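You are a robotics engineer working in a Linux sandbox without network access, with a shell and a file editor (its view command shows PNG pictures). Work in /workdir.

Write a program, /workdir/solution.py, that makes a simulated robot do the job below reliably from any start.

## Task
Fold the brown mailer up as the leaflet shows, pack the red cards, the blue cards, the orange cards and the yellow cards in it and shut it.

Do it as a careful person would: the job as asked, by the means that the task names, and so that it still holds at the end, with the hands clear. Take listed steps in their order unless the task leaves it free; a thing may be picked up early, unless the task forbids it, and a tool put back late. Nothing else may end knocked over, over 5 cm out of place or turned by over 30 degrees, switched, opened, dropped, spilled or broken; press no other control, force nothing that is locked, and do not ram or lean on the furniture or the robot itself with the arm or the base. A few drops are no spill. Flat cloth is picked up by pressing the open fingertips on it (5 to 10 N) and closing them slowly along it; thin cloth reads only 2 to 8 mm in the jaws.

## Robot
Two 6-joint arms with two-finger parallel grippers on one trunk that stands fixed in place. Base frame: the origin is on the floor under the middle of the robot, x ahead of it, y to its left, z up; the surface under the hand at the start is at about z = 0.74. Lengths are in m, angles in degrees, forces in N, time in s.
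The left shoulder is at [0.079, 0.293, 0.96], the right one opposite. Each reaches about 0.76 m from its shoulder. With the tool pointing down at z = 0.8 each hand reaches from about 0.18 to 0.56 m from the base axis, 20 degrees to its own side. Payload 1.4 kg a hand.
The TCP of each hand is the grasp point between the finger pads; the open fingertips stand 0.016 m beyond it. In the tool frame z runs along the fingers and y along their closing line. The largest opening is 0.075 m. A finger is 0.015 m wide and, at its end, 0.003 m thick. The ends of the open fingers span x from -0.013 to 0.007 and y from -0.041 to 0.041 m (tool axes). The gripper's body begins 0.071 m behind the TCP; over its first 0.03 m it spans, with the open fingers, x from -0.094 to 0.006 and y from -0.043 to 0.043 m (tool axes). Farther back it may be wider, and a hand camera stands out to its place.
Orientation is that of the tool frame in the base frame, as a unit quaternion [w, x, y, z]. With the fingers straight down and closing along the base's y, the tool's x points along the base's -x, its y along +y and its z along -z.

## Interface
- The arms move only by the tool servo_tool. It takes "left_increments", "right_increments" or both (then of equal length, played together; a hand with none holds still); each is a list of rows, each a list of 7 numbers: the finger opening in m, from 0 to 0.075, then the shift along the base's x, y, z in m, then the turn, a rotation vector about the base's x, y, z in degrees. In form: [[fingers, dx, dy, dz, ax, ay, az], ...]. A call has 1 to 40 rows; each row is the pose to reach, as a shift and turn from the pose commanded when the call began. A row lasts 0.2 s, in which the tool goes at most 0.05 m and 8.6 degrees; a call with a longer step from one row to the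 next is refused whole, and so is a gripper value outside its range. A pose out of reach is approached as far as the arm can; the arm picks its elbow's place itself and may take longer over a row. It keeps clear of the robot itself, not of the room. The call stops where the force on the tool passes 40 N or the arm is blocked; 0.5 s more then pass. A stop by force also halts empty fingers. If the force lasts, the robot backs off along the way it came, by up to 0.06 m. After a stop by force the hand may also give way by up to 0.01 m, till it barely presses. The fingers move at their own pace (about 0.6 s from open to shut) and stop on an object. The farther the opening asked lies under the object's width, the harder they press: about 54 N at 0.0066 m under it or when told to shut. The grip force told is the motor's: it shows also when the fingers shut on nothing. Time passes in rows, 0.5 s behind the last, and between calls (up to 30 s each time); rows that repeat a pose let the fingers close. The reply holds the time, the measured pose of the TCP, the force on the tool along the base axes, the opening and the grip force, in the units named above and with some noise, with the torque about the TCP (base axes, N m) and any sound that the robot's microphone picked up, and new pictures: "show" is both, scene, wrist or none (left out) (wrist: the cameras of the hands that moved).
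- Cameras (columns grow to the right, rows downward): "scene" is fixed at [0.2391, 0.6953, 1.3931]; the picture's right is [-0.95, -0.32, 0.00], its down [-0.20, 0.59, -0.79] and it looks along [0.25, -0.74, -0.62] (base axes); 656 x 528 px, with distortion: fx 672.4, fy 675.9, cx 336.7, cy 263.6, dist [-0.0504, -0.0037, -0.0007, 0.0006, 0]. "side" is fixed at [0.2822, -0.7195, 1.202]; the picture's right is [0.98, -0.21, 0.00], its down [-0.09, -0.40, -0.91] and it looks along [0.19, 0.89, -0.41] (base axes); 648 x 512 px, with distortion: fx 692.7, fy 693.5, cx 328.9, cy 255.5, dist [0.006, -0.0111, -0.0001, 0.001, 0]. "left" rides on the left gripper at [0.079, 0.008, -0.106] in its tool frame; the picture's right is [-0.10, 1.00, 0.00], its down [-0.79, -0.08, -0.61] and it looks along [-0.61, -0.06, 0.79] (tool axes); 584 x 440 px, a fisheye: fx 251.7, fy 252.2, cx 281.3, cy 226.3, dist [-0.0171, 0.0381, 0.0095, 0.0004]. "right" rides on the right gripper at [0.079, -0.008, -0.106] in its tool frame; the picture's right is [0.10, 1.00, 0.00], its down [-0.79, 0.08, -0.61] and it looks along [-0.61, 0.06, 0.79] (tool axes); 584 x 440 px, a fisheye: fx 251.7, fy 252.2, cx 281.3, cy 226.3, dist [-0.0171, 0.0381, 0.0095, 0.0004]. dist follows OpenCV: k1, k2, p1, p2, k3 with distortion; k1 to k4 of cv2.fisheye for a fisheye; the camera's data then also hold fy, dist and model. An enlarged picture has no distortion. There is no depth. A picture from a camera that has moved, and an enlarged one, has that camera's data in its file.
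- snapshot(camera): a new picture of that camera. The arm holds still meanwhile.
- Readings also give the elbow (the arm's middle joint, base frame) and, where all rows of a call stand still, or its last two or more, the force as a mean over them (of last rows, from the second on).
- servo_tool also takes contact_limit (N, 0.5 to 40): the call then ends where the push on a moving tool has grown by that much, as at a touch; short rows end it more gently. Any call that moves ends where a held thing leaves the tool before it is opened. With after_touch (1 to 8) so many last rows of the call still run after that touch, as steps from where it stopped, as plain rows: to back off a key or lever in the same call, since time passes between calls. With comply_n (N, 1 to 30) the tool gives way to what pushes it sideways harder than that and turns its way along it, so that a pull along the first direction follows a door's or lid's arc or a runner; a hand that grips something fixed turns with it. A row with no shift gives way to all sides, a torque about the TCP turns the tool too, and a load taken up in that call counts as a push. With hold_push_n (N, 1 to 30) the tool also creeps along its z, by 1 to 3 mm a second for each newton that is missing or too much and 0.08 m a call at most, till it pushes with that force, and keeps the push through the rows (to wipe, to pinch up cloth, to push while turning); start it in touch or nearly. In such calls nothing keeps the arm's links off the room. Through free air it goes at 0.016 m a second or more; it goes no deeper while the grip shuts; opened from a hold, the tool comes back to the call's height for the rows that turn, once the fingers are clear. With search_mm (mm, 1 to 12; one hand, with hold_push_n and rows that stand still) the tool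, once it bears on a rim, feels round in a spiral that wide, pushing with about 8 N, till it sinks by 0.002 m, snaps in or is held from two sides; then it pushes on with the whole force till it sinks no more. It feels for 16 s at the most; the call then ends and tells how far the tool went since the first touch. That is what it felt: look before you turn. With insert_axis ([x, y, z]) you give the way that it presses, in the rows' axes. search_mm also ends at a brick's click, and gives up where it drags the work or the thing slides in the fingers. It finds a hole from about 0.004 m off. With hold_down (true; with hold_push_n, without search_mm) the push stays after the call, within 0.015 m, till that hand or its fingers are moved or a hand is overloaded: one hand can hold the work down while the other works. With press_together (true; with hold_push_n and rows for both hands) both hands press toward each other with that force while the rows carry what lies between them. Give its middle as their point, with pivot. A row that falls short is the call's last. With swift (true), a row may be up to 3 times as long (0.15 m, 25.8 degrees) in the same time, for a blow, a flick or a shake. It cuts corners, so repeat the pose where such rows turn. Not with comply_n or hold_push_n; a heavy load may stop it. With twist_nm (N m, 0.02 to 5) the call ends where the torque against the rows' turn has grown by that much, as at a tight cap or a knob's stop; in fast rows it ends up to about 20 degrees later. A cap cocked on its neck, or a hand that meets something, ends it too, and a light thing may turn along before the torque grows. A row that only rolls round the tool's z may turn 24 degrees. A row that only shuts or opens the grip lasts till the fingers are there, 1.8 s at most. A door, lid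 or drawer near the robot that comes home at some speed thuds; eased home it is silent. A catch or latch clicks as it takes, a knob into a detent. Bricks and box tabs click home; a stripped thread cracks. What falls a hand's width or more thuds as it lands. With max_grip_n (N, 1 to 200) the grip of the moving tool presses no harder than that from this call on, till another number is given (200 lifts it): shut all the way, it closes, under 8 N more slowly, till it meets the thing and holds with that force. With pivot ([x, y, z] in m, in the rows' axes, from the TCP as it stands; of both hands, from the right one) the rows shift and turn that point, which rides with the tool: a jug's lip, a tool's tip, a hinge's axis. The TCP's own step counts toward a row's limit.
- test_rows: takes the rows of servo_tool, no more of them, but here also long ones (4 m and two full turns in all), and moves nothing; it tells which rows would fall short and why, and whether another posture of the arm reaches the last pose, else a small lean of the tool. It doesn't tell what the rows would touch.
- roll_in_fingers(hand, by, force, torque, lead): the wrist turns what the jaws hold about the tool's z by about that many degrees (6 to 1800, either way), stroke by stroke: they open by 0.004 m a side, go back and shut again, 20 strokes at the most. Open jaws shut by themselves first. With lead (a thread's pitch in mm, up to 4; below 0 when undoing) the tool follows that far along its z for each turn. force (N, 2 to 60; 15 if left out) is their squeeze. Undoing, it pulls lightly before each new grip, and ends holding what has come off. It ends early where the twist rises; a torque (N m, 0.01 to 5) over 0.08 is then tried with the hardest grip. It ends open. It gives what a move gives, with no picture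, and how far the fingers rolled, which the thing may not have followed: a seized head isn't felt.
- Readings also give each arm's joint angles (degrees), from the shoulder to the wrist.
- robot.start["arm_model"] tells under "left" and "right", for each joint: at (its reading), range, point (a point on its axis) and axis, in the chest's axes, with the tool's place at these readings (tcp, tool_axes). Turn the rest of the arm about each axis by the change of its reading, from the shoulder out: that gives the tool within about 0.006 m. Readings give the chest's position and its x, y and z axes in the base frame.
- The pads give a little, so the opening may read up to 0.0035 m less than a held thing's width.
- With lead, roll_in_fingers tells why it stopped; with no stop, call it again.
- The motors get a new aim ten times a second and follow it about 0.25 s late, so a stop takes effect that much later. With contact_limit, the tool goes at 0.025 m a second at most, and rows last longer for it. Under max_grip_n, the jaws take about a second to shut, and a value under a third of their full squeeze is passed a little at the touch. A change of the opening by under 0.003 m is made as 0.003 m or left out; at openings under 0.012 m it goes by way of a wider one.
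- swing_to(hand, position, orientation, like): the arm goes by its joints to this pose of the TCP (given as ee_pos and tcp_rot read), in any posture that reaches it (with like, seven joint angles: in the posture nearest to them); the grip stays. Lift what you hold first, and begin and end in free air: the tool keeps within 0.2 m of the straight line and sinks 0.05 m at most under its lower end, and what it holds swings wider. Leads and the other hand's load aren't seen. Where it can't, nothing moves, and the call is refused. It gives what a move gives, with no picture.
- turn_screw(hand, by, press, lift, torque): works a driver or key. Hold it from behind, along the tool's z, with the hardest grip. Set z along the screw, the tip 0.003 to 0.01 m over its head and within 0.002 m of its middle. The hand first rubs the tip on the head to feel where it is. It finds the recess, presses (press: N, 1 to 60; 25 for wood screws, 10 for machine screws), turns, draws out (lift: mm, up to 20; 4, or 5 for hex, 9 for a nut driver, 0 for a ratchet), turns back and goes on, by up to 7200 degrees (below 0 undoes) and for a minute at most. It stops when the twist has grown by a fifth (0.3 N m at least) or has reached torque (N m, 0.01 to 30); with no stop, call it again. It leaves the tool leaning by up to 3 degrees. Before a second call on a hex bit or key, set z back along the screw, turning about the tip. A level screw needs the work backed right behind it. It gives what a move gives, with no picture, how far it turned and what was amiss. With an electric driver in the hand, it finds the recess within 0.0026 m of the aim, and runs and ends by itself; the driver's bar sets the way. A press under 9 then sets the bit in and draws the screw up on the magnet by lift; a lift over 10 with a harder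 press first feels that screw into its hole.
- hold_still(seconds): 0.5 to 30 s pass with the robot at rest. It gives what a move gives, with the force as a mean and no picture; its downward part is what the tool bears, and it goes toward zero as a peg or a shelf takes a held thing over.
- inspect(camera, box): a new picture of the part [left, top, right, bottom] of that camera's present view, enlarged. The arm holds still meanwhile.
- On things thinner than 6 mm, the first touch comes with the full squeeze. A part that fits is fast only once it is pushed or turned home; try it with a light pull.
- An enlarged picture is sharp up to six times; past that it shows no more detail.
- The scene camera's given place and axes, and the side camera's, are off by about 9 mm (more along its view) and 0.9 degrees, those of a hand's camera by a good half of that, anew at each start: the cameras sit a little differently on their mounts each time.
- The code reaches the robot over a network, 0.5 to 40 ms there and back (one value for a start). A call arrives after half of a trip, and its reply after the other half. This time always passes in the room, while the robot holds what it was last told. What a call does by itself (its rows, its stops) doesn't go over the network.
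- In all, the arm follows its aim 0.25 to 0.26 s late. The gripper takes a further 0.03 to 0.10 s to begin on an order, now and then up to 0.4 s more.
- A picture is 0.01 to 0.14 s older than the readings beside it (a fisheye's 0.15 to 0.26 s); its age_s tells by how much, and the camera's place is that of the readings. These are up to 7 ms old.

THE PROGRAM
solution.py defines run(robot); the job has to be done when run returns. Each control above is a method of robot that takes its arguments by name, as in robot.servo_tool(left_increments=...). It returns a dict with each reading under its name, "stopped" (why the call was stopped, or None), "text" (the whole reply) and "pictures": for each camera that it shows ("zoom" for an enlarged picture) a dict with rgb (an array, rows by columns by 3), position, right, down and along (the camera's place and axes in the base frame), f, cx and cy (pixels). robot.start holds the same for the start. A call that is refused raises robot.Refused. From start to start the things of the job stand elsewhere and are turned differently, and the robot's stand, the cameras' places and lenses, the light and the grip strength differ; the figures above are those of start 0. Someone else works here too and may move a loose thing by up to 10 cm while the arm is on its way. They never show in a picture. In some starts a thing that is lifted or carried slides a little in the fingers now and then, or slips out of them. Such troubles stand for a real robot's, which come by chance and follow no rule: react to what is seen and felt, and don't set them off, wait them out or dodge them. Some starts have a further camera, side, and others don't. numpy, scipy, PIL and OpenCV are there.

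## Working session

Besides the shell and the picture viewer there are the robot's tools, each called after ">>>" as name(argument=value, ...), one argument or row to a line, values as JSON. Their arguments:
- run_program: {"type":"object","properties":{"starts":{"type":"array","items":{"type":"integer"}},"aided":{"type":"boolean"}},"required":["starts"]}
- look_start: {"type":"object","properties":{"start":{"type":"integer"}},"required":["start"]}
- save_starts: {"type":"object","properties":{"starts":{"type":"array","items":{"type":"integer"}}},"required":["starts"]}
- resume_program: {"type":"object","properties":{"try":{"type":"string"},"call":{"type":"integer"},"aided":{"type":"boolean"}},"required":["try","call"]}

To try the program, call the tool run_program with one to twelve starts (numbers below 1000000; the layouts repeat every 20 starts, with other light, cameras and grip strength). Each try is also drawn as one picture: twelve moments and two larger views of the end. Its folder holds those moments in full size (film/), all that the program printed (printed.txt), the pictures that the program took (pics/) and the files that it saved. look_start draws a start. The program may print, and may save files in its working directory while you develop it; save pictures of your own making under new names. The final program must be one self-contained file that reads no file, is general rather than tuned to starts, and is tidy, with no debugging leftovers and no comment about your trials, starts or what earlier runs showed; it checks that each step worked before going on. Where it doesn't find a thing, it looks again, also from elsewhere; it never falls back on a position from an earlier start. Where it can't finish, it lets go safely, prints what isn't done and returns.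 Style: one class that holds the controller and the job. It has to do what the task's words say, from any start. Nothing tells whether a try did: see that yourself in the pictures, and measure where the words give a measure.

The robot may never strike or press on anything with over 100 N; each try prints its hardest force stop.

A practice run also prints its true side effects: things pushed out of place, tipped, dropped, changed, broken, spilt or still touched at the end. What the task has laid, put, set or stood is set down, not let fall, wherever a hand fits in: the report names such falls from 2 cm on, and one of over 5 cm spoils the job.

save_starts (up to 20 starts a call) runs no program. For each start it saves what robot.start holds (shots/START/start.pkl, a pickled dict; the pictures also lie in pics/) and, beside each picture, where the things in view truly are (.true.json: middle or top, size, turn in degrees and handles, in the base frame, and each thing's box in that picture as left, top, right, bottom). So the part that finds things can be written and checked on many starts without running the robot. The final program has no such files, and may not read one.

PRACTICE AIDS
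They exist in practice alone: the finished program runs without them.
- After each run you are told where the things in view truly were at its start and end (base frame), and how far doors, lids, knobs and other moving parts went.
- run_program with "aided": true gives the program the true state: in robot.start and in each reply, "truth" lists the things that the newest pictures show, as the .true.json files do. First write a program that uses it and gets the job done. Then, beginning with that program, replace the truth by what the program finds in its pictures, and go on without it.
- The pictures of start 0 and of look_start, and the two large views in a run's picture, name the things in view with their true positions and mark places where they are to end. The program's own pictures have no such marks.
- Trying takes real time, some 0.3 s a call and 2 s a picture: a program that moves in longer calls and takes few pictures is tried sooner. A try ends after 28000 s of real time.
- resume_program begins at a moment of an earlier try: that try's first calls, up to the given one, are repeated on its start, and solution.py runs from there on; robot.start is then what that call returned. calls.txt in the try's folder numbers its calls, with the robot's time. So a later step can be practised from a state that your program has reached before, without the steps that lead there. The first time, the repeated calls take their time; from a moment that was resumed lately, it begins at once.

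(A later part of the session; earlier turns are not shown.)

```bash
cd /workdir && sed -n 1,330p src/30_fold.py
```

```text
    # ---- Holding ----

    def place(self, way):
        return apply(inv(self.box) @ way.pose, TIP)

    def raised(self, way, height):
        """The way point lifted to a height, and drawn in where the arm is stretched."""
        return self.shifted(way, max(0, height - self.place(way)[2]) * (W - np.clip(way.pose[0, 3] / 150 - 3.2, 0, 0.7) * U))

    def route(self, s, way, height, wide=None):
        """Way points that rise to a height, go round the mailer that wide, and come down to the way point."""
        ways = [self.raised(self.goal[s], height), self.raised(way, height)]
        if wide:
            ways[1:1] = [self.shifted(w, max(0, wide - s * self.place(w)[1]) * s * V) for w in ways]
        return ways + [way]

    def hold_down(self, s, spot, R, span=0, slant=20, force=20.0):
        way = self.way([*spot, HALF], R, span, CORNER)
        self.move({s: self.route(s, self.shifted(way, 16 * W - slant * U), 75) + [self.shifted(way, 9 * W)]})
        self.press(s, way, force)

    def press(self, s, way, force):
        """Presses down with a force, or with less where the arm's reading of it nears the limit."""
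        self.move({s: [way, self.shifted(way, push=-16 * W)]}, speed=60)
        reading = np.linalg.norm(self.reading[HAND[s] + '_wrist_force'])
        self.note('press', reading) if reading > 22 else 0
        self.move({s: self.shifted(way, push=-min(force, 16 + max(0, 31 - reading)) * W)}, speed=60)

    def lift_off(self, s, slant=12):
        here = self.shifted(self.goal[s])
        self.move({s: [here, here, self.shifted(here, 12 * W)]}, speed=80)
        above = self.shifted(here, 75 * W - slant * U)
        self.move({s: [self.shifted(here, 18 * W - slant * U), above, self.shifted(above, max(0, 130 - s * self.place(here)[1]) * s * V)]})

    def park(self, *hands, ahead=0):
        """Takes hands up beside the mailer, where their cameras see all of it."""
        x, y = np.clip(self.box[:2, 3], (300, -60), (400, 70))
        ways = {}
        for s in hands:
            R = lean(s, 0, 25, 50 + ahead / 2)
            ways[s] = self.route(s, Way(pose(R, [x - 20 + ahead, y + s * 165, TABLE + 150] - R @ TIP), 75, np.zeros(3)), 150)
        self.move(ways, speed=160, rest=1)

    # ---- Creasing ----

    def pinch_up(self, s, edge, inward, R, length, force, angle):
        """Raises a flat panel with one hand: one fingertip presses on the card beyond the crease while
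        the other squeezes the panel's edge and rolls it up. Tells whether the edge stayed on the pad."""
        across = V * np.sign(inward @ R[:, 1])
        foot = edge + (length + 74) / 2 * inward + HALF * W

        def at(a, grip, push=0.0):
            reach = foot - edge - length * ((1 - cos(a)) * inward + sin(a) * W) + HALF * W
            span = 75 if grip == 75 else np.linalg.norm(reach)
            roll = rot(np.cross(W, inward) * np.arctan2(-reach[2], reach @ inward))
            way = self.way(foot, roll @ R, grip, CORNER + across * span / 2, -push * W)
            return way._replace(at=CORNER + across * span / 5)

        self.move({s: self.route(s, self.shifted(at(0, 75), 10 * W), 75)})
        self.settle(s)
        self.move({s: [at(0, 75), at(0, 75, force)]}, speed=50, rest=1)
        self.move({s: at(0, 20, force)}, speed=400, rest=7, max_grip_n=0.55 * force)
        first = self.opening(s)
        if first > length:
            self.move({s: [at(a, 20, force) for a in np.linspace(0, angle, 5)[1:]]}, speed=18, rest=2)
        held = first > length and self.opening(s) > length - 6
        self.note('pinch', first, self.opening(s), self.tip(s, CORNER - across * self.opening(s) / 2)[2])
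        self.move({s: self.goal[s]._replace(grip=75)}, speed=400, rest=3, max_grip_n=200)
        loose = self.shifted(self.goal[s])
        self.move({s: [loose, self.shifted(loose, 12 * W - 6 * inward), self.shifted(at(8, 75), 40 * W - 8 * inward)]}, speed=80)
        return held

    def bend(self, s, panel, at, first, most, limit=14.0, by_side=True, by_edge=0, braced=False):
        """Folds a crease with the way points at(angle), where the finger lies over the panel's side edge
        or its far edge. The arm is soft, so at each step it pushes as hard as it was pushed back at
        the last, square to the contact so as not to slip. Up to the angle `by_edge` the pad bears on
        the bare edge, and leads by force rather than by place. Where the work is `braced`, the hand
        that holds it pushes against the other. Gives the angle reached."""
        axis, reached, force, hold = PANELS[panel].axis, first, 0.0, self.goal[-s]
        self.move({s: at(first)}, speed=60)
        for _ in range(30):
            step, extra = (5, 1.2) if reached < by_edge else (np.clip((most - reached) / 3, 5, 12), 0)
            angle = reached + step
            way, T = at(angle), panel_poses({**self.angles, panel: angle})[panel]
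            normal, outward = T[:3, 2], T[:3, :3] @ np.cross(W, axis)
            edge = outward if by_side else T[:3, :3] @ axis
            finger = unit(np.cross(np.cross(edge, self.box[:3, :3].T @ way.pose[:3, 2]), edge))
            push = unit(normal - 0.1 * outward - 0.8 * min(0, normal @ finger) * finger)
            ways = {s: self.shifted(way, push=(force + extra) * push)}
            if braced:
                ways[-s] = hold._replace(push=hold.push - ways[s].push * (0.7, 0.7, 0))
            self.move(ways, speed=70)
            lever = (apply(inv(T), self.place(way)) - PANELS[panel].point) @ np.cross(W, axis)
            lag = (self.place(way) - self.tip(s)) @ push / (push @ normal)
            reached, force = max(reached, angle - np.degrees(lag / max(lever, 35))), max(0, self.load(s) @ push)
            self.angles[panel] = max(first, 0.654 * reached - 8)
            self.trace(panel, reached, force, T[:3, :3].T @ (self.tip(s) - self.place(way)))
            if reached > most - 3 or force > limit:
                break
        return reached

    def set_crease(self, s, panel, at, first, most, rest, away, **options):
        """Folds a crease, holds it so that it springs back less, and takes the finger away."""
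        hold = self.goal[-s]
        most = self.bend(s, panel, at, first, most, **options)
        self.move({s: self.goal[s]._replace(push=0.75 * self.goal[s].push), -s: hold._replace(push=(hold.push + self.goal[-s].push) / 2)})
        self.peek('pressed', at=(100, 0, 20))
        self.dwell()
        back = [at(a) for a in np.linspace(max(most, rest), rest, 7)]
        self.move({s: back + [self.shifted(back[-1], away)], -s: hold}, speed=80)

    def fold_over(self, s, panel, crease, length, R, hold, most):
        """Gets a pad behind a panel's raised edge and folds the panel over while the other hand holds:
        first by its edge, then by its face."""
        inward, first = np.cross(PANELS[panel].axis, W), max(12, self.angles[panel] - 15)
        pad, slope = TIP - V * 20 * np.sign(inward @ R[:, 1]), np.degrees(np.arcsin(inward @ R[:, 2]))
        lowest = np.clip(length * sin(self.angles[panel]) - 11, 2, 8)

        def at(a):
            along, normal = sin(a) * W - cos(a) * inward, -sin(a) * inward - cos(a) * W
            bite = 14 * (sin(slope) * inward - cos(slope) * W if a < 90 - slope else -along)
            place = crease + length * along + HALF * normal + bite
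            return self.way(place + max(0, lowest - place[2]) * W, R, 40, pad)

        self.move({s: self.route(s, self.shifted(at(first), 25 * W - 18 * inward), 45) + [self.shifted(at(first), 4 * W - 10 * inward)]}, speed=90)
        self.hold_down(-s, *hold)
        self.move({s: self.shifted(at(first), -6 * inward)}, speed=60)
        self.set_crease(s, panel, at, first, most, 60, 48 * W - 8 * inward, by_side=False, by_edge=40, braced=True)
        self.lift_off(-s)

    def dwell(self):
        """Card that is held folded springs back less."""
        self.reading = self.robot.hold_still(seconds=30)

    def make_room(self, s):
        """Takes the other hand out to its own side."""
        other = self.goal[-s]
        rise, shift = max(0, 85 - self.place(other)[2]) * W, max(0, 190 + s * self.place(other)[1]) * -s * V
        self.move({-s: [self.shifted(other, rise), self.shifted(other, rise + shift)]})

    def pinch_panel(self, name, s, edge, inward, R, length, force, angle):
        self.arrange()
        self.make_room(s)
        first = max(0, self.angles.get(name, 0))
        held = self.pinch_up(s, edge, inward, R, length, force, min(45, angle - first))
        self.angles[name] = first + (12 if held else 3)
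        self.look(name)

    def lift_panel(self, name, least, *pinch):
        """Gets a flat panel's edge off the table, so that a finger finds room under it."""
        self.insist(lambda: self.angles.get(name, 0) > least, lambda _: self.pinch_panel(name, *pinch), 'a panel does not come off the table', 5)

    def crease_wing(self, s, most):
        name = 'wing', s
        self.lift_panel(name, 6, s, np.array([200, s * 130, 0]), -s * V, lean(s, 0, 33), 48, 20, 36)
        self.fold_over(s, name, np.array([200, s * 82, 0]), 48, lean(s, 20, 33), ((185, -s * 26), lean(-s, 22, 25)), most)
        self.look(name)

    def lift_side(self, s):
        self.lift_panel(('inner', s), 8.5, s, np.array([0, s * 213.2, 0]), -s * V, lean(s, 0, 15), 59, 20, 45)

    def crease_front_wall(self, s, most):
        """This long crease gives way with a snap: a second pinch takes it past that, before the soft arm pushes it."""
        pinch = s, np.array([-121.7, s * 40, 0]), U, lean(s, 0, 20, 90), 57.7, 26
        self.lift_panel('front', 6, *pinch, 40)
        if self.angles['front'] < 20:
            self.pinch_panel('front', *pinch, self.angles['front'] + 42)
        self.fold_over(s, 'front', np.array([-64, s * 22, 0]), 57.7, lean(s, -18, 38, 90), ((23, -s * 30), lean(-s, -2, 36, 90), 0, 0, 25), most)
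        self.angles.update({('front ear', s): -20, ('front ear', -s): -20})
        self.look('front', ('front ear', s), ('front ear', -s))

    def slide(self, target):
        """Draws the blank over the table with a fingertip on each side wall, or on the base where that is
        raised; but not so far that a finger would press beyond the table's edge."""
        def point(s):
            if self.angles.get(('outer', s), 0) > 20:
                return np.array([-14, s * 34, HALF])
            x = apply(self.box, s * 135 * V)[0]
            return np.array([np.clip(max(285 - x, min(self.edge + 50 - target[0, 3], 400 - x)), 10, 52), s * 135, HALF])

        def spot(s, box, height=0.0, push=(0, 0, 0)):
            R = lean(s, 0, 4, 80) if point(s)[0] > 0 else box[:3, :3] @ lean(s, 0, 28, 84)
            return Way(pose(R, apply(box, point(s) + height * W) - R @ TIP), 0, np.array(push, float))

        press, short = -13 * W, max(0, *(self.edge + 45 - apply(target, point(s))[0] for s in HAND))
        target = pose(np.eye(3), short * U) @ target
        self.move({s: self.route(s, spot(s, self.box, 9), 75) for s in HAND})
        self.move({s: [spot(s, self.box), spot(s, self.box, 0, press)] for s in HAND}, speed=40, rest=1)
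        drag = {s: press + 6 * unit((spot(s, target).pose - spot(s, self.box).pose)[:3, 3] + 1e-6) for s in HAND}
        self.move({s: [spot(s, blend(self.box, target, t), 0, drag[s]) for t in np.linspace(0, 1, 5)] for s in HAND}, speed=60, rest=1)
        self.catch_up(*HAND)
        self.move({s: [spot(s, target, 0, press), spot(s, target), spot(s, target, 75)] for s in HAND}, speed=80)
        self.box = target

    def sweep(self, panel, angle, spot, R, gap=0.0, grip=0.0, finger=(1, -1)):
        """The way point behind a panel whose crease is at that angle."""
        return self.against({**self.angles, panel: angle}, panel, spot, R, grip, finger, gap)

    def above_table(self, way, height=1.5):
        low = apply(inv(self.box) @ way.pose, finger_points(way.grip))[:, 2].min()
        return way._replace(pose=self.shifted(way, max(0, height - HALF - low) * W).pose)

    def wing_grip(self, s, grip=0.0, back=0.0, pitch=0.0, rise=0.0, force=0.0):
        """The way point astride an upright wing, for the back wall's angle and the lid's pitch; the force bends the wall."""
        lid = panel_poses({'back': back, 'lid': pitch - back})['lid']
        way = self.way(apply(lid, (148, s * (82 + 15 * cos(self.angles['wing', s])), 19.5 + rise)), lid[:3, :3] @ lean(s), grip, np.zeros(3), force * (cos(back) * W - sin(back) * U))
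        return way._replace(at=apply(inv(way.pose) @ self.box @ lid, (105, s * (82 - 35 * sin(back)), 0)))

    def crease_flap(self, s, most):
        """One hand lifts a flat lid by its wing, so that the other gets a finger under the flap."""
        def at(a, gap=0.0):
            spot = np.interp(a, [25, 90], [285, 280]), s * np.interp(a, [15, 50, 150], [60, 57, 52])
            R, grip = lean(s, np.interp(a, [50, 130], [62, 45]), 18), np.interp(a, [100, 140], [40, 0])
            return self.above_table(self.sweep('flap', a, spot, R, gap, grip, (s,)))

        first = max(15, self.angles.get('flap', 0))
        start = at(first, gap=1)
        self.move({s: self.route(s, self.shifted(start, 22 * s * V + 5 * W), 75, 130)})
        if self.angles.get('flap', 0) < 15:
            self.move({-s: self.route(-s, self.wing_grip(-s, 40, rise=58), 62) + [self.wing_grip(-s, 40)]})
            self.move({-s: self.wing_grip(-s)}, speed=60, rest=4)
            self.move({-s: self.wing_grip(-s, pitch=2.5, rise=15)}, speed=60, rest=1)
            self.peek('lifted', at=(200, 0, 20))
            self.move({s: start}, speed=50, rest=1)
            self.peek('under', at=(200, 0, 20))
            self.move({-s: [self.wing_grip(-s, grip, pitch=2, rise=9) for grip in (0, 30)]}, speed=60, rest=2)
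            self.peek('freed', at=(200, 0, 20))
            self.move({-s: self.wing_grip(-s, 30, rise=62)})
        self.hold_down(-s, (197, s * 15), lean(-s, 28, 28), slant=0, force=24)
        self.peek('held', at=(200, 0, 20))
        self.set_crease(s, 'flap', at, first, most, 45, 50 * s * V + 50 * W, braced=True)
        self.lift_off(-s)
        self.look('flap')

    def crease_back_wall(self, s, most):
        """Takes the lid by a wing and carries it over the base, nearly level: that folds the back wall
        forward and the lid back, out of the hands' way. Then draws the blank to the station."""
        at = partial(self.wing_grip, s)
        R, first = lean(-s, 12, 34, 90), self.angles.get('back', 0)
        pitch = first + self.angles.get('lid', 0)
        self.move({s: self.route(s, at(40, first, pitch, 58), 62) + [at(40, first, pitch)]})
        self.hold_down(-s, (-22, -s * 21), R, slant=0, force=26)
        self.move({s: at(0, first, pitch)}, speed=60, rest=4)
        self.note('wing grip', self.opening(s))
        arc = np.linspace(first, most, 10)[1:]
        force = np.interp(arc, [30, 70], [9.5, 7.3])
        self.move({s: [at(0, a, a / 12, 0, f) for a, f in zip(arc, force)],
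                   -s: [self.shifted(self.goal[-s], push=0.85 * f * sin(a) * U - 26 * W) for a, f in zip(arc, force)]}, speed=60, rest=2)
        self.peek('z')
        self.dwell()
        self.move({s: [at(0, a, 12) for a in np.linspace(most, 92, 5)], -s: self.shifted(self.goal[-s], push=-18 * W)}, speed=60, rest=2)
        self.lift_off(-s, slant=0)
        self.make_room(s)
        self.angles.update(back=88, lid=-75)
        self.box = self.far
        self.move({s: at(0, 92, 12)}, speed=70, rest=2)
        self.move({s: at(30, 92, 12)}, speed=100, rest=2)
        self.move({s: at(30, 92, 12, 55)})
        self.angles.update({'back': 75, 'lid': -70, ('back ear', s): -10, ('back ear', -s): -10})
        self.look('back', 'lid', ('back ear', s), ('back ear', -s))

    def crease_ear(self, s, end, most):
        """Folds an ear in past the right angle; `end` is 1 at the back and -1 at the front."""
        name = ('back ear' if end > 0 else 'front ear', s)

        def at(a, gap=0.0):
            R = lean(s, 52, 32) if end > 0 else lean(s, np.interp(a, [100, 140], [-12, 0]), 38, 90)
            higher = max(0, 76 - self.angles['back']) / 2 if end > 0 and a < 10 else 0
            return self.above_table(self.sweep(name, a, (end * 87 + higher, s * 135), R, gap), 5)

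        first = self.angles.get(name, 0)
        start = at(first, gap=13)
        self.hold_base(-s)
        self.move({s: self.route(s, self.shifted(start, 30 * s * V + 25 * W), 85, 175) + [start]})
        self.set_crease(s, name, at, first, most, 65, 45 * s * V + 25 * W, limit=6)
        self.lift_off(-s, slant=0)
        self.look(name, name[0].split()[0], 'lid')

    def hold_base(self, s):
        self.hold_down(s, (-14, s * 34), lean(s, 0, 28, 84), slant=0, force=18)

    def hold_ear(self, s):
        """Takes a back ear and presses it onto the base, which sets the back wall upright."""
        ear, first = ('back ear', s), self.angles['back']

        def at(a, grip=0.0, down=0.0):
            place = apply(panel_poses({**self.angles, 'back': a})[ear], (92, s * 130, 0))
            return self.way(place, turn(V, 90 - a) @ lean(s, 0, 32, 90 - self.angles[ear]), grip, TIP, -down * W)

        self.move({s: self.route(s, self.shifted(at(first, 36), 42 * W), 90)})
        self.settle(s)
        self.move({s: at(first, 36)}, speed=80)
        self.move({s: at(first)}, speed=60, rest=3)
        self.move({s: [at(a, 0, 5) for a in np.linspace(first, 90, 4)] + [at(90, 0, 16)]}, speed=50)
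        self.angles['back'] = 90
        self.note('ear grip', self.opening(s))

    def stand_front(self, s):
        """Nudges the front wall upright, or its ear would prop up the side wall's top."""
        at = partial(self.sweep, 'front', spot=(-107, s * 28), R=lean(s, -10, 36, 90))
        start = at(self.angles['front'], gap=10)
        self.move({s: self.route(s, start, 85)})
        self.move({s: self.shifted(at(94), push=1.2 * U)}, speed=50)
        self.dwell()
        self.peek('front', half=130, at=(-30, 0, 40))
        self.move({s: start}, speed=50)
        self.angles['front'] = 88

    def on_wall(self, s, down):
        """The way point with the upper finger pressing on a side wall's top, and the lower one beside the wall."""
        pad = TIP - s * V * 21
        return self.way((32, s * 77, 54), lean(s, 61, 9), 42, pad, -down * (W + 0.06 * s * V))._replace(at=pad - 12 * W)

    def show(self, s, tag):
        self.note(self.tip(s, TIP - s * V * self.opening(s) / 2), self.load(s), self.tip(-s, TIP - s * V * self.opening(-s) / 2), self.opening(-s), self.heard)
        self.peek(None, half=130, at=(0, s * 40, 50), cams=CFG.get('cams', ('scene', 'side')))
        self.tell(tag, s)

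    def raise_side(self, s):
        """Swings a side wall up against the ears and bends its top over them. Tells whether the finger ends on that top."""
        outer, top, inner = (('outer', s), ('top', s), ('inner', s))
        first, curl, skew = self.angles.get(outer, 0), self.angles.get(top, 0) + self.angles[inner], 0 if self.locked else 0.2

        def behind(angle, over=0.0, inward=0.0, down=0.0):
            R, grip = lean(s, np.interp(angle, [0, 20, 80], [32, 44, 59]), 8), np.interp(angle, [60, 90], [0, 48])
            if curl < 70:
                spot = np.interp(angle, [30, 90], [0, 30]), s * np.interp(angle, [0, 30, 70], [206, 194, 170])
                way = self.against({outer: angle, top: over, inner: curl + min(angle, 5)}, inner, spot, R, grip, (-s,))
            else:
                way = self.against({outer: angle}, outer, (30, s * (141 - over / 4)), R, min(42, 3 * max(0, over - 6)), (-s,))
```

```bash
cd /workdir && sed -n 330,640p src/30_fold.py
```

```text
                way = self.against({outer: angle}, outer, (30, s * (141 - over / 4)), R, min(42, 3 * max(0, over - 6)), (-s,))
            return self.shifted(self.above_table(way, 2), push=inward * (skew * U - s * V) - down * W)

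        ready = self.shifted(behind(first), (12 + first / 3) * s * V)
        self.move({s: self.route(s, self.shifted(ready, 6 * s * V + 6 * W), 85, 200) + [ready]})
        self.settle(s)
        self.bend(s, outer, lambda a: behind(a, min(a, 6)), first, 84, 8, by_side=False)
        self.show(s, 'risen')
        stages = (15, 7, 4), (30, 6, 9), (50, 3 if curl < 70 else 6, 11), (70, 1 if curl < 70 else 5, 12)
        self.move({s: [behind(90, *stage) for stage in stages] + [self.on_wall(s, 12)]}, speed=40, rest=1)
        self.show(s, 'over')
        _, v, w = self.tip(s, TIP - s * V * 21)
        on_top = s * v < 84 and w > 43 or MOCK
        self.angles.update({outer: 50, top: 50, inner: 65} if on_top else {outer: 45})
        return on_top

    def latch_side(self, s):
        """The far hand leaves its hold and pinches the side wall flat; the near hand presses the tabs
        into their slots. Tells whether they clicked."""
        def astride(v, w, down=0.0, gap=0.0):
            grip = 94.8 - v + gap
            return self.way((-16, s * v, w), lean(s, 0, 34), grip, TIP - s * V * grip / 2, -down * W)

        loose, self.heard = self.shifted(self.goal[-s]), []
        free = loose._replace(grip=30) if self.place(loose)[2] > 10 else loose
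        rise = (85 - self.place(loose)[2]) * W
        self.move({-s: [loose, loose, free, free, self.shifted(free, 15 * W), self.shifted(free, rise), astride(20, 85, gap=-30), astride(62, 76, gap=10)]}, speed=80)
        self.show(s, 'above')
        self.settle(-s)
        self.move({-s: [astride(62, 50, 2, 8), astride(63, 38, 6, 3), astride(65, 24, 4, 1), astride(68, 9, 3, 1)],
                   s: [self.on_wall(s, down) for down in (12, 12, 8, 4)]}, speed=40, rest=1)
        for down in (9, 15, 21):
            if self.tip(-s)[2] > 16:
                self.show(s, 'stuck')
                self.move({-s: astride(66, 9, down, 2)}, speed=40, rest=2)
        self.show(s, 'down')
        self.move({-s: [astride(68, 9, 3, 1), astride(76, 8, 1), astride(85.8, 8)], s: self.on_wall(s, 1)}, speed=30)
        for rest in (3, 10):
            for force, grip in ((3, 0), (16, 0), (20, 12), (25, 12), (29, 12)):
                self.move({s: self.on_wall(s, force), -s: self.goal[-s]._replace(grip=grip)}, speed=60, rest=rest)
                self.show(s, 'press %d' % force)
                if len(self.heard) > 1 or self.opening(-s) < 5 or CFG.get('fail', 0) and force == 16 and CFG.pop('fail'):
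                    return bool(self.heard)
        return bool(self.heard)

    def build_side(self, s):
        self.arrange()
        if self.angles.get(('outer', s), 0) < 20:
            self.crease_ears([s], 76)
        if self.locked:
            self.hold_base(-s)
        else:
            self.hold_ear(-s)
            self.stand_front(s)
            self.look('front', hands=[s])
        if not self.raise_side(s):
            raise Stopped('a side wall did not come up')
        latched = self.latch_side(s) or MOCK
        free = self.shifted(self.goal[-s], grip=30 if latched else 60)
        self.move({-s: free, s: self.on_wall(s, 6)}, speed=100, rest=3, max_grip_n=200)
        self.move({-s: [self.shifted(free, 70 * W - 16 * U), self.shifted(free, 75 * W - 16 * U - 120 * s * V)]}, speed=80)
        loose = self.on_wall(s, 0)
        self.move({s: [loose, loose, self.shifted(loose, 9 * W + 8 * s * V), self.shifted(loose, 25 * W + 70 * s * V)]}, speed=80)
        walls = 'front', 'back', *((name, s) for name in ('outer', 'top', 'inner', 'front ear', 'back ear'))
        if latched:
            self.locked.update(dict.fromkeys(walls, 90))
            self.angles.update(self.locked)
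        self.look(*(name for name in walls if name not in self.locked), 'lid')

    def wall_grip(self, s, ahead, grip, rise=0.0, down=0.0):
        return self.way((-27 - rise / 4, s * 90, 42 + rise), lean(s, 0, ahead), grip, TIP, -down * W)

    def hold_side(self, s):
        self.move({s: self.route(s, self.wall_grip(s, 25, 30, 35), 85) + [self.wall_grip(s, 25, 30)]})
        self.move({s: self.wall_grip(s, 25, 0)}, speed=80, rest=3)

    def carry_box(self, s, station):
        self.hold_side(s)
        self.box = station
        self.move({s: self.wall_grip(s, 25, 0)}, speed=60, rest=2)
        self.move({s: self.wall_grip(s, 25, 30)}, speed=80, rest=2)

    def lid_push(self, s, a, gap=0.0):
        spot = np.interp(a, [-30, 10], [208, 225]), s * np.interp(a, [-20, 30], [62, 30])
        return self.sweep('lid', a, spot, lean(s, np.interp(a, [0, 30, 70], [58, 50, 35]), 12), gap)

    def raise_lid(self, s, most=28):
        """One hand holds a side wall while the other swings the lid up and past upright."""
        first = self.angles['lid']
        start, free, held = self.lid_push(s, first, gap=8), self.wall_grip(-s, 52, 30), self.wall_grip(-s, 52, 0)
        self.move({-s: free, s: self.route(s, self.shifted(start, 50 * s * V), 85, 170) + [start]})
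        self.move({-s: [held, held, self.shifted(held, push=-8 * W)]}, speed=80, rest=2)
        self.bend(s, 'lid', partial(self.lid_push, s), first, most, 6)
        self.peek('raised', half=150, at=(0, 0, 80))
        self.move({s: [self.lid_push(s, most), self.lid_push(s, -10)]}, speed=80)
        self.move({-s: [held, free, free, self.shifted(free, 26 * W - 24 * U), self.shifted(free, 34 * W - 24 * U - 60 * s * V)]}, speed=80)
        self.angles['lid'] = 3

    def hold_wall(self, s, force=24):
        way = self.way((-8, s * 91, 59.8), lean(s, 32, 10), 0, CORNER + s * 2.5 * V)
        self.move({s: [self.shifted(way, 20 * W + 50 * s * V), self.shifted(way, 7 * W)]}, speed=80, rest=1)
        self.settle(s)
        self.press(s, way, force)

    def bend_lid(self, s, most=76):
        self.set_crease(s, 'lid', partial(self.lid_push, s), 0, most, 22, 50 * W + 60 * s * V, limit=6)

    def ridge_grip(self, s, lid, flap, grip, out):
        """The way point with one fingertip on the lid and the other on the flap, astride their crease."""
        poses = panel_poses({**self.angles, 'lid': lid, 'flap': flap})
        (along, _, up), (down, _, front) = -poses['lid'][:3, :3].T, poses['flap'][:3, :3].T * [[1], [1], [-1]]
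        R = lean(s, out, 28, 90)
        span = grip * R[:, 1] * np.sign(R[0, 1])
        behind, _ = np.linalg.lstsq(np.c_[along, -down], span + HALF * (front - up), rcond=None)[0]
        return self.way(apply(poses['lid'], (246.6, 0, 0)) + behind * along + HALF * up - span / 2, R, grip, CORNER)

    def follow(self, s, ways, hold):
        """Goes through way points against a force: at each, the soft arm pushes as hard as it was pushed
        back, and the hand at the way point `hold` pushes against it."""
        for way in ways:
            for _ in range(4):
                push = self.load(s) * (1, 0, 1)
                pushing = self.shifted(way, push=push * 11 / max(11, np.linalg.norm(push)))
                self.move({s: pushing, -s: hold._replace(push=hold.push - pushing.push * (0.7, 0.7, 0))}, speed=40)
                if np.linalg.norm(self.lag(s)[::2]) < 4:
                    break

    def shut_lid(self, s, flap=112):
        def show(tag):
            self.note(self.tip(s) - self.place(self.goal[s]), self.load(s))
            self.peek(tag, half=130, at=(0, 0, 80))

        hold, start = self.goal[-s], self.ridge_grip(s, self.angles['lid'], max(62, self.angles['flap']), 50, 5)
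        self.move({s: self.route(s, self.shifted(start, 25 * W), 175)})
        self.move({s: start}, speed=40)
        self.follow(s, [self.ridge_grip(s, *stage) for stage in ((45, 75, 47, 0), (50, 90, 45, -5), (54, 102, 43, -10), (57, flap, 42, -13))], hold)
        show('bent in')
        if self.angles['lid'] < 45 and not (self.load(s)[0] > 1.2 or MOCK):
            raise Stopped('the lid slipped out of the fingers')
        self.follow(s, [self.ridge_grip(s, a, flap, 42, -15) for a in (63, 68)], hold)
        show('at wall')
        self.follow(s, [self.ridge_grip(s, *stage) for stage in ((73, 106, 42, -15), (77, 98, 42, -13), (79, 88, 44, -9))], hold)
        show('entered')

        def on_lid(a, force, out=3):
            R = lean(s, out, 28, 90)
            lid = panel_poses({**self.angles, 'lid': a})['lid']
            return self.way(apply(lid, (209, 0, -HALF)), R, 60, CORNER + V * np.sign(R[0, 1]) * 30, force * lid[:3, 2])

        self.move({s: on_lid(80, 4, -5), -s: hold}, speed=40, rest=2)
        show('let go')
        for force in (5, 9, 14):
            self.move({s: on_lid(90, force)}, speed=40, rest=3)
            show('press %d' % force)
            if self.lag(s)[2] > 14:
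                raise Stopped('the finger is not on the lid')
        self.dwell()
        up = self.shifted(on_lid(90, 0), 80 * W + 20 * U)
        self.move({s: [on_lid(90, 0), up, self.shifted(up, 190 * s * V)]}, speed=60)
        self.angles.update(dict.fromkeys(('lid', 'flap', ('wing', LEFT), ('wing', RIGHT)), 90))
        self.peek('shut', half=150, at=(0, 0, 80))

    # ---- The job ----

    def insist(self, done, attempt, failure, tries=4):
        for count in range(tries):
            if done():
                return
            try:
                attempt(count)
            except Stopped as stop:
                self.note('STOPPED', stop)
                self.back_off()
                self.look(*self.loose_creases())
        if not done():
            raise Setback(failure)

    def back_off(self):
        """Sets a held pack down, lets go, and draws the hands back along their fingers and up."""
        for s in HAND:
            if self.goal[s].grip == 0 and self.holds_pack(s):
                with suppress(Stopped):
                    self.move({s: self.shifted(self.goal[s], (4 - self.tip(s)[2]) * W)}, speed=25, contact_limit=6)
        for _ in range(3):
            loose = {s: Way(self.tool(s), min(75, self.opening(s) + 12), np.zeros(3)) for s in HAND}
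            back = {s: way._replace(pose=way.pose @ pose(np.eye(3), -35 * W)) for s, way in loose.items()}
            with suppress(Stopped):
                self.move(loose, speed=80, rest=3, max_grip_n=200)
                self.move({s: [way, self.shifted(way, max(0, 120 - self.place(way)[2]) * W)] for s, way in back.items()}, speed=60)
                return

    def at_station(self):
        off, (shift, angle) = inv(self.station) @ self.box, (36, 10) if self.locked else (14, 4)
        return np.linalg.norm(off[:2, 3]) < shift and off[0, 0] > cos(angle)

    def arrange(self):
        """Brings the mailer to its station, and clears the table round it while a side wall lies flat."""
        built = [s for s in HAND if ('outer', s) in self.locked]

        def attempt(_):
            if built:
                self.carry_box(built[0], self.station)
            else:
                self.slide(self.station)
            self.look()
            clear()

        def clear():
            if len(built) < 2:
                self.clear_table()

        clear()
        self.insist(self.at_station, attempt, 'the mailer does not slide into reach', 5)

    def crease(self, name, least, fold, most):
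        """Folds a crease, farther each time, till it stays at the least angle."""
        def attempt(count):
            self.arrange()
            fold(most + 5 * count)

        self.insist(lambda: self.angles.get(name, 0) >= least, attempt, 'a crease does not stay folded')

    def crease_lid(self):
        self.crease(('wing', LEFT), 83, partial(self.crease_wing, LEFT), 155)
        self.crease('flap', 58, partial(self.crease_flap, RIGHT), 108)
        self.crease(('wing', RIGHT), 83, partial(self.crease_wing, RIGHT), 155)

    def crease_walls(self):
        self.station = self.borne
        self.crease('back', 55, partial(self.crease_back_wall, LEFT), 144)
        self.station = self.far
        self.crease('front', 75, partial(self.crease_front_wall, RIGHT), 152)
        for s in HAND:
            self.lift_side(s)

    def crease_ears(self, sides=HAND, least=86):
        for s in sides:
            for end, name in ((-1, 'front ear'), (1, 'back ear')):
                self.crease((name, s), least, partial(self.crease_ear, s, end), 157)

    def build_sides(self, sides=(RIGHT, LEFT)):
        for s in sides:
            self.insist(lambda: ('outer', s) in self.locked, lambda _: self.build_side(s), 'a side wall does not latch')

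    def pack_all(self):
        def attempt(colour, count):
            if colour not in self.packs or count % 4 == 3:
                self.packs.pop(colour, None)
                self.look_inside()
                self.park(*HAND)
                self.find_packs([view for *_, view in self.tour(LOOKOUTS[-2:])])
                return
            self.arrange()
            T = self.packs[colour]
            handy, taken = self.handy(self.side_of(T)), grown(footprint(panel_corners(self.box, self.angles)), 50)
            approach = grown(footprint([[T[:2, 3], T[:2, 3] - (120, 0), handy]]), 45)
            if self.pack(colour):
                self.tidy()
            elif self.shift_pack(colour, taken, handy) or self.evict(taken | approach, [colour]):
                self.look()
            else:
                self.packs.pop(colour)

        for colour in COLOURS:
            self.insist(lambda: colour in self.packed, partial(attempt, colour), f'the {colour} cards are not in the mailer', 11)

    def close_box(self):
        def swing_up(_):
            self.carry_box(LEFT, self.station)
            self.raise_lid(RIGHT)
            self.look('lid')

        def shut(count):
            self.hold_wall(LEFT)
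            self.look('lid', hands=[RIGHT])
            if self.angles['lid'] < 20:
                self.bend_lid(RIGHT)
                self.look('lid', hands=[RIGHT])
            self.shut_lid(RIGHT)
            self.lift_off(LEFT, slant=0)
            self.dwell()
            self.look('lid')

        self.station = pose(turn(W, -22), self.far[:3, 3])
        self.insist(lambda: self.angles['lid'] > -10 and self.at_station(), swing_up, 'the lid does not stay up')
        self.insist(lambda: self.angles['lid'] > 86, shut, 'the lid does not stay shut', 5)

    def fold_up(self):
        self.survey(self.calibrate())
        self.look()
        self.crease_lid()
        self.crease_walls()
        self.crease_ears()
        self.build_sides()

    def run(self):
        steps = {'folding the mailer up': self.fold_up, 'packing the cards': self.pack_all, 'shutting the mailer': self.close_box}
        for done, step in enumerate(steps.values()):
            try:
                step()
            except (Setback, self.robot.Refused) as reason:
                with suppress(self.robot.Refused):
                    self.back_off()
                print(f'Stopped: {reason}. Not done: {", ".join(list(steps)[done:])}.')
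                return
        print('The mailer is folded up, packed and shut.')
```

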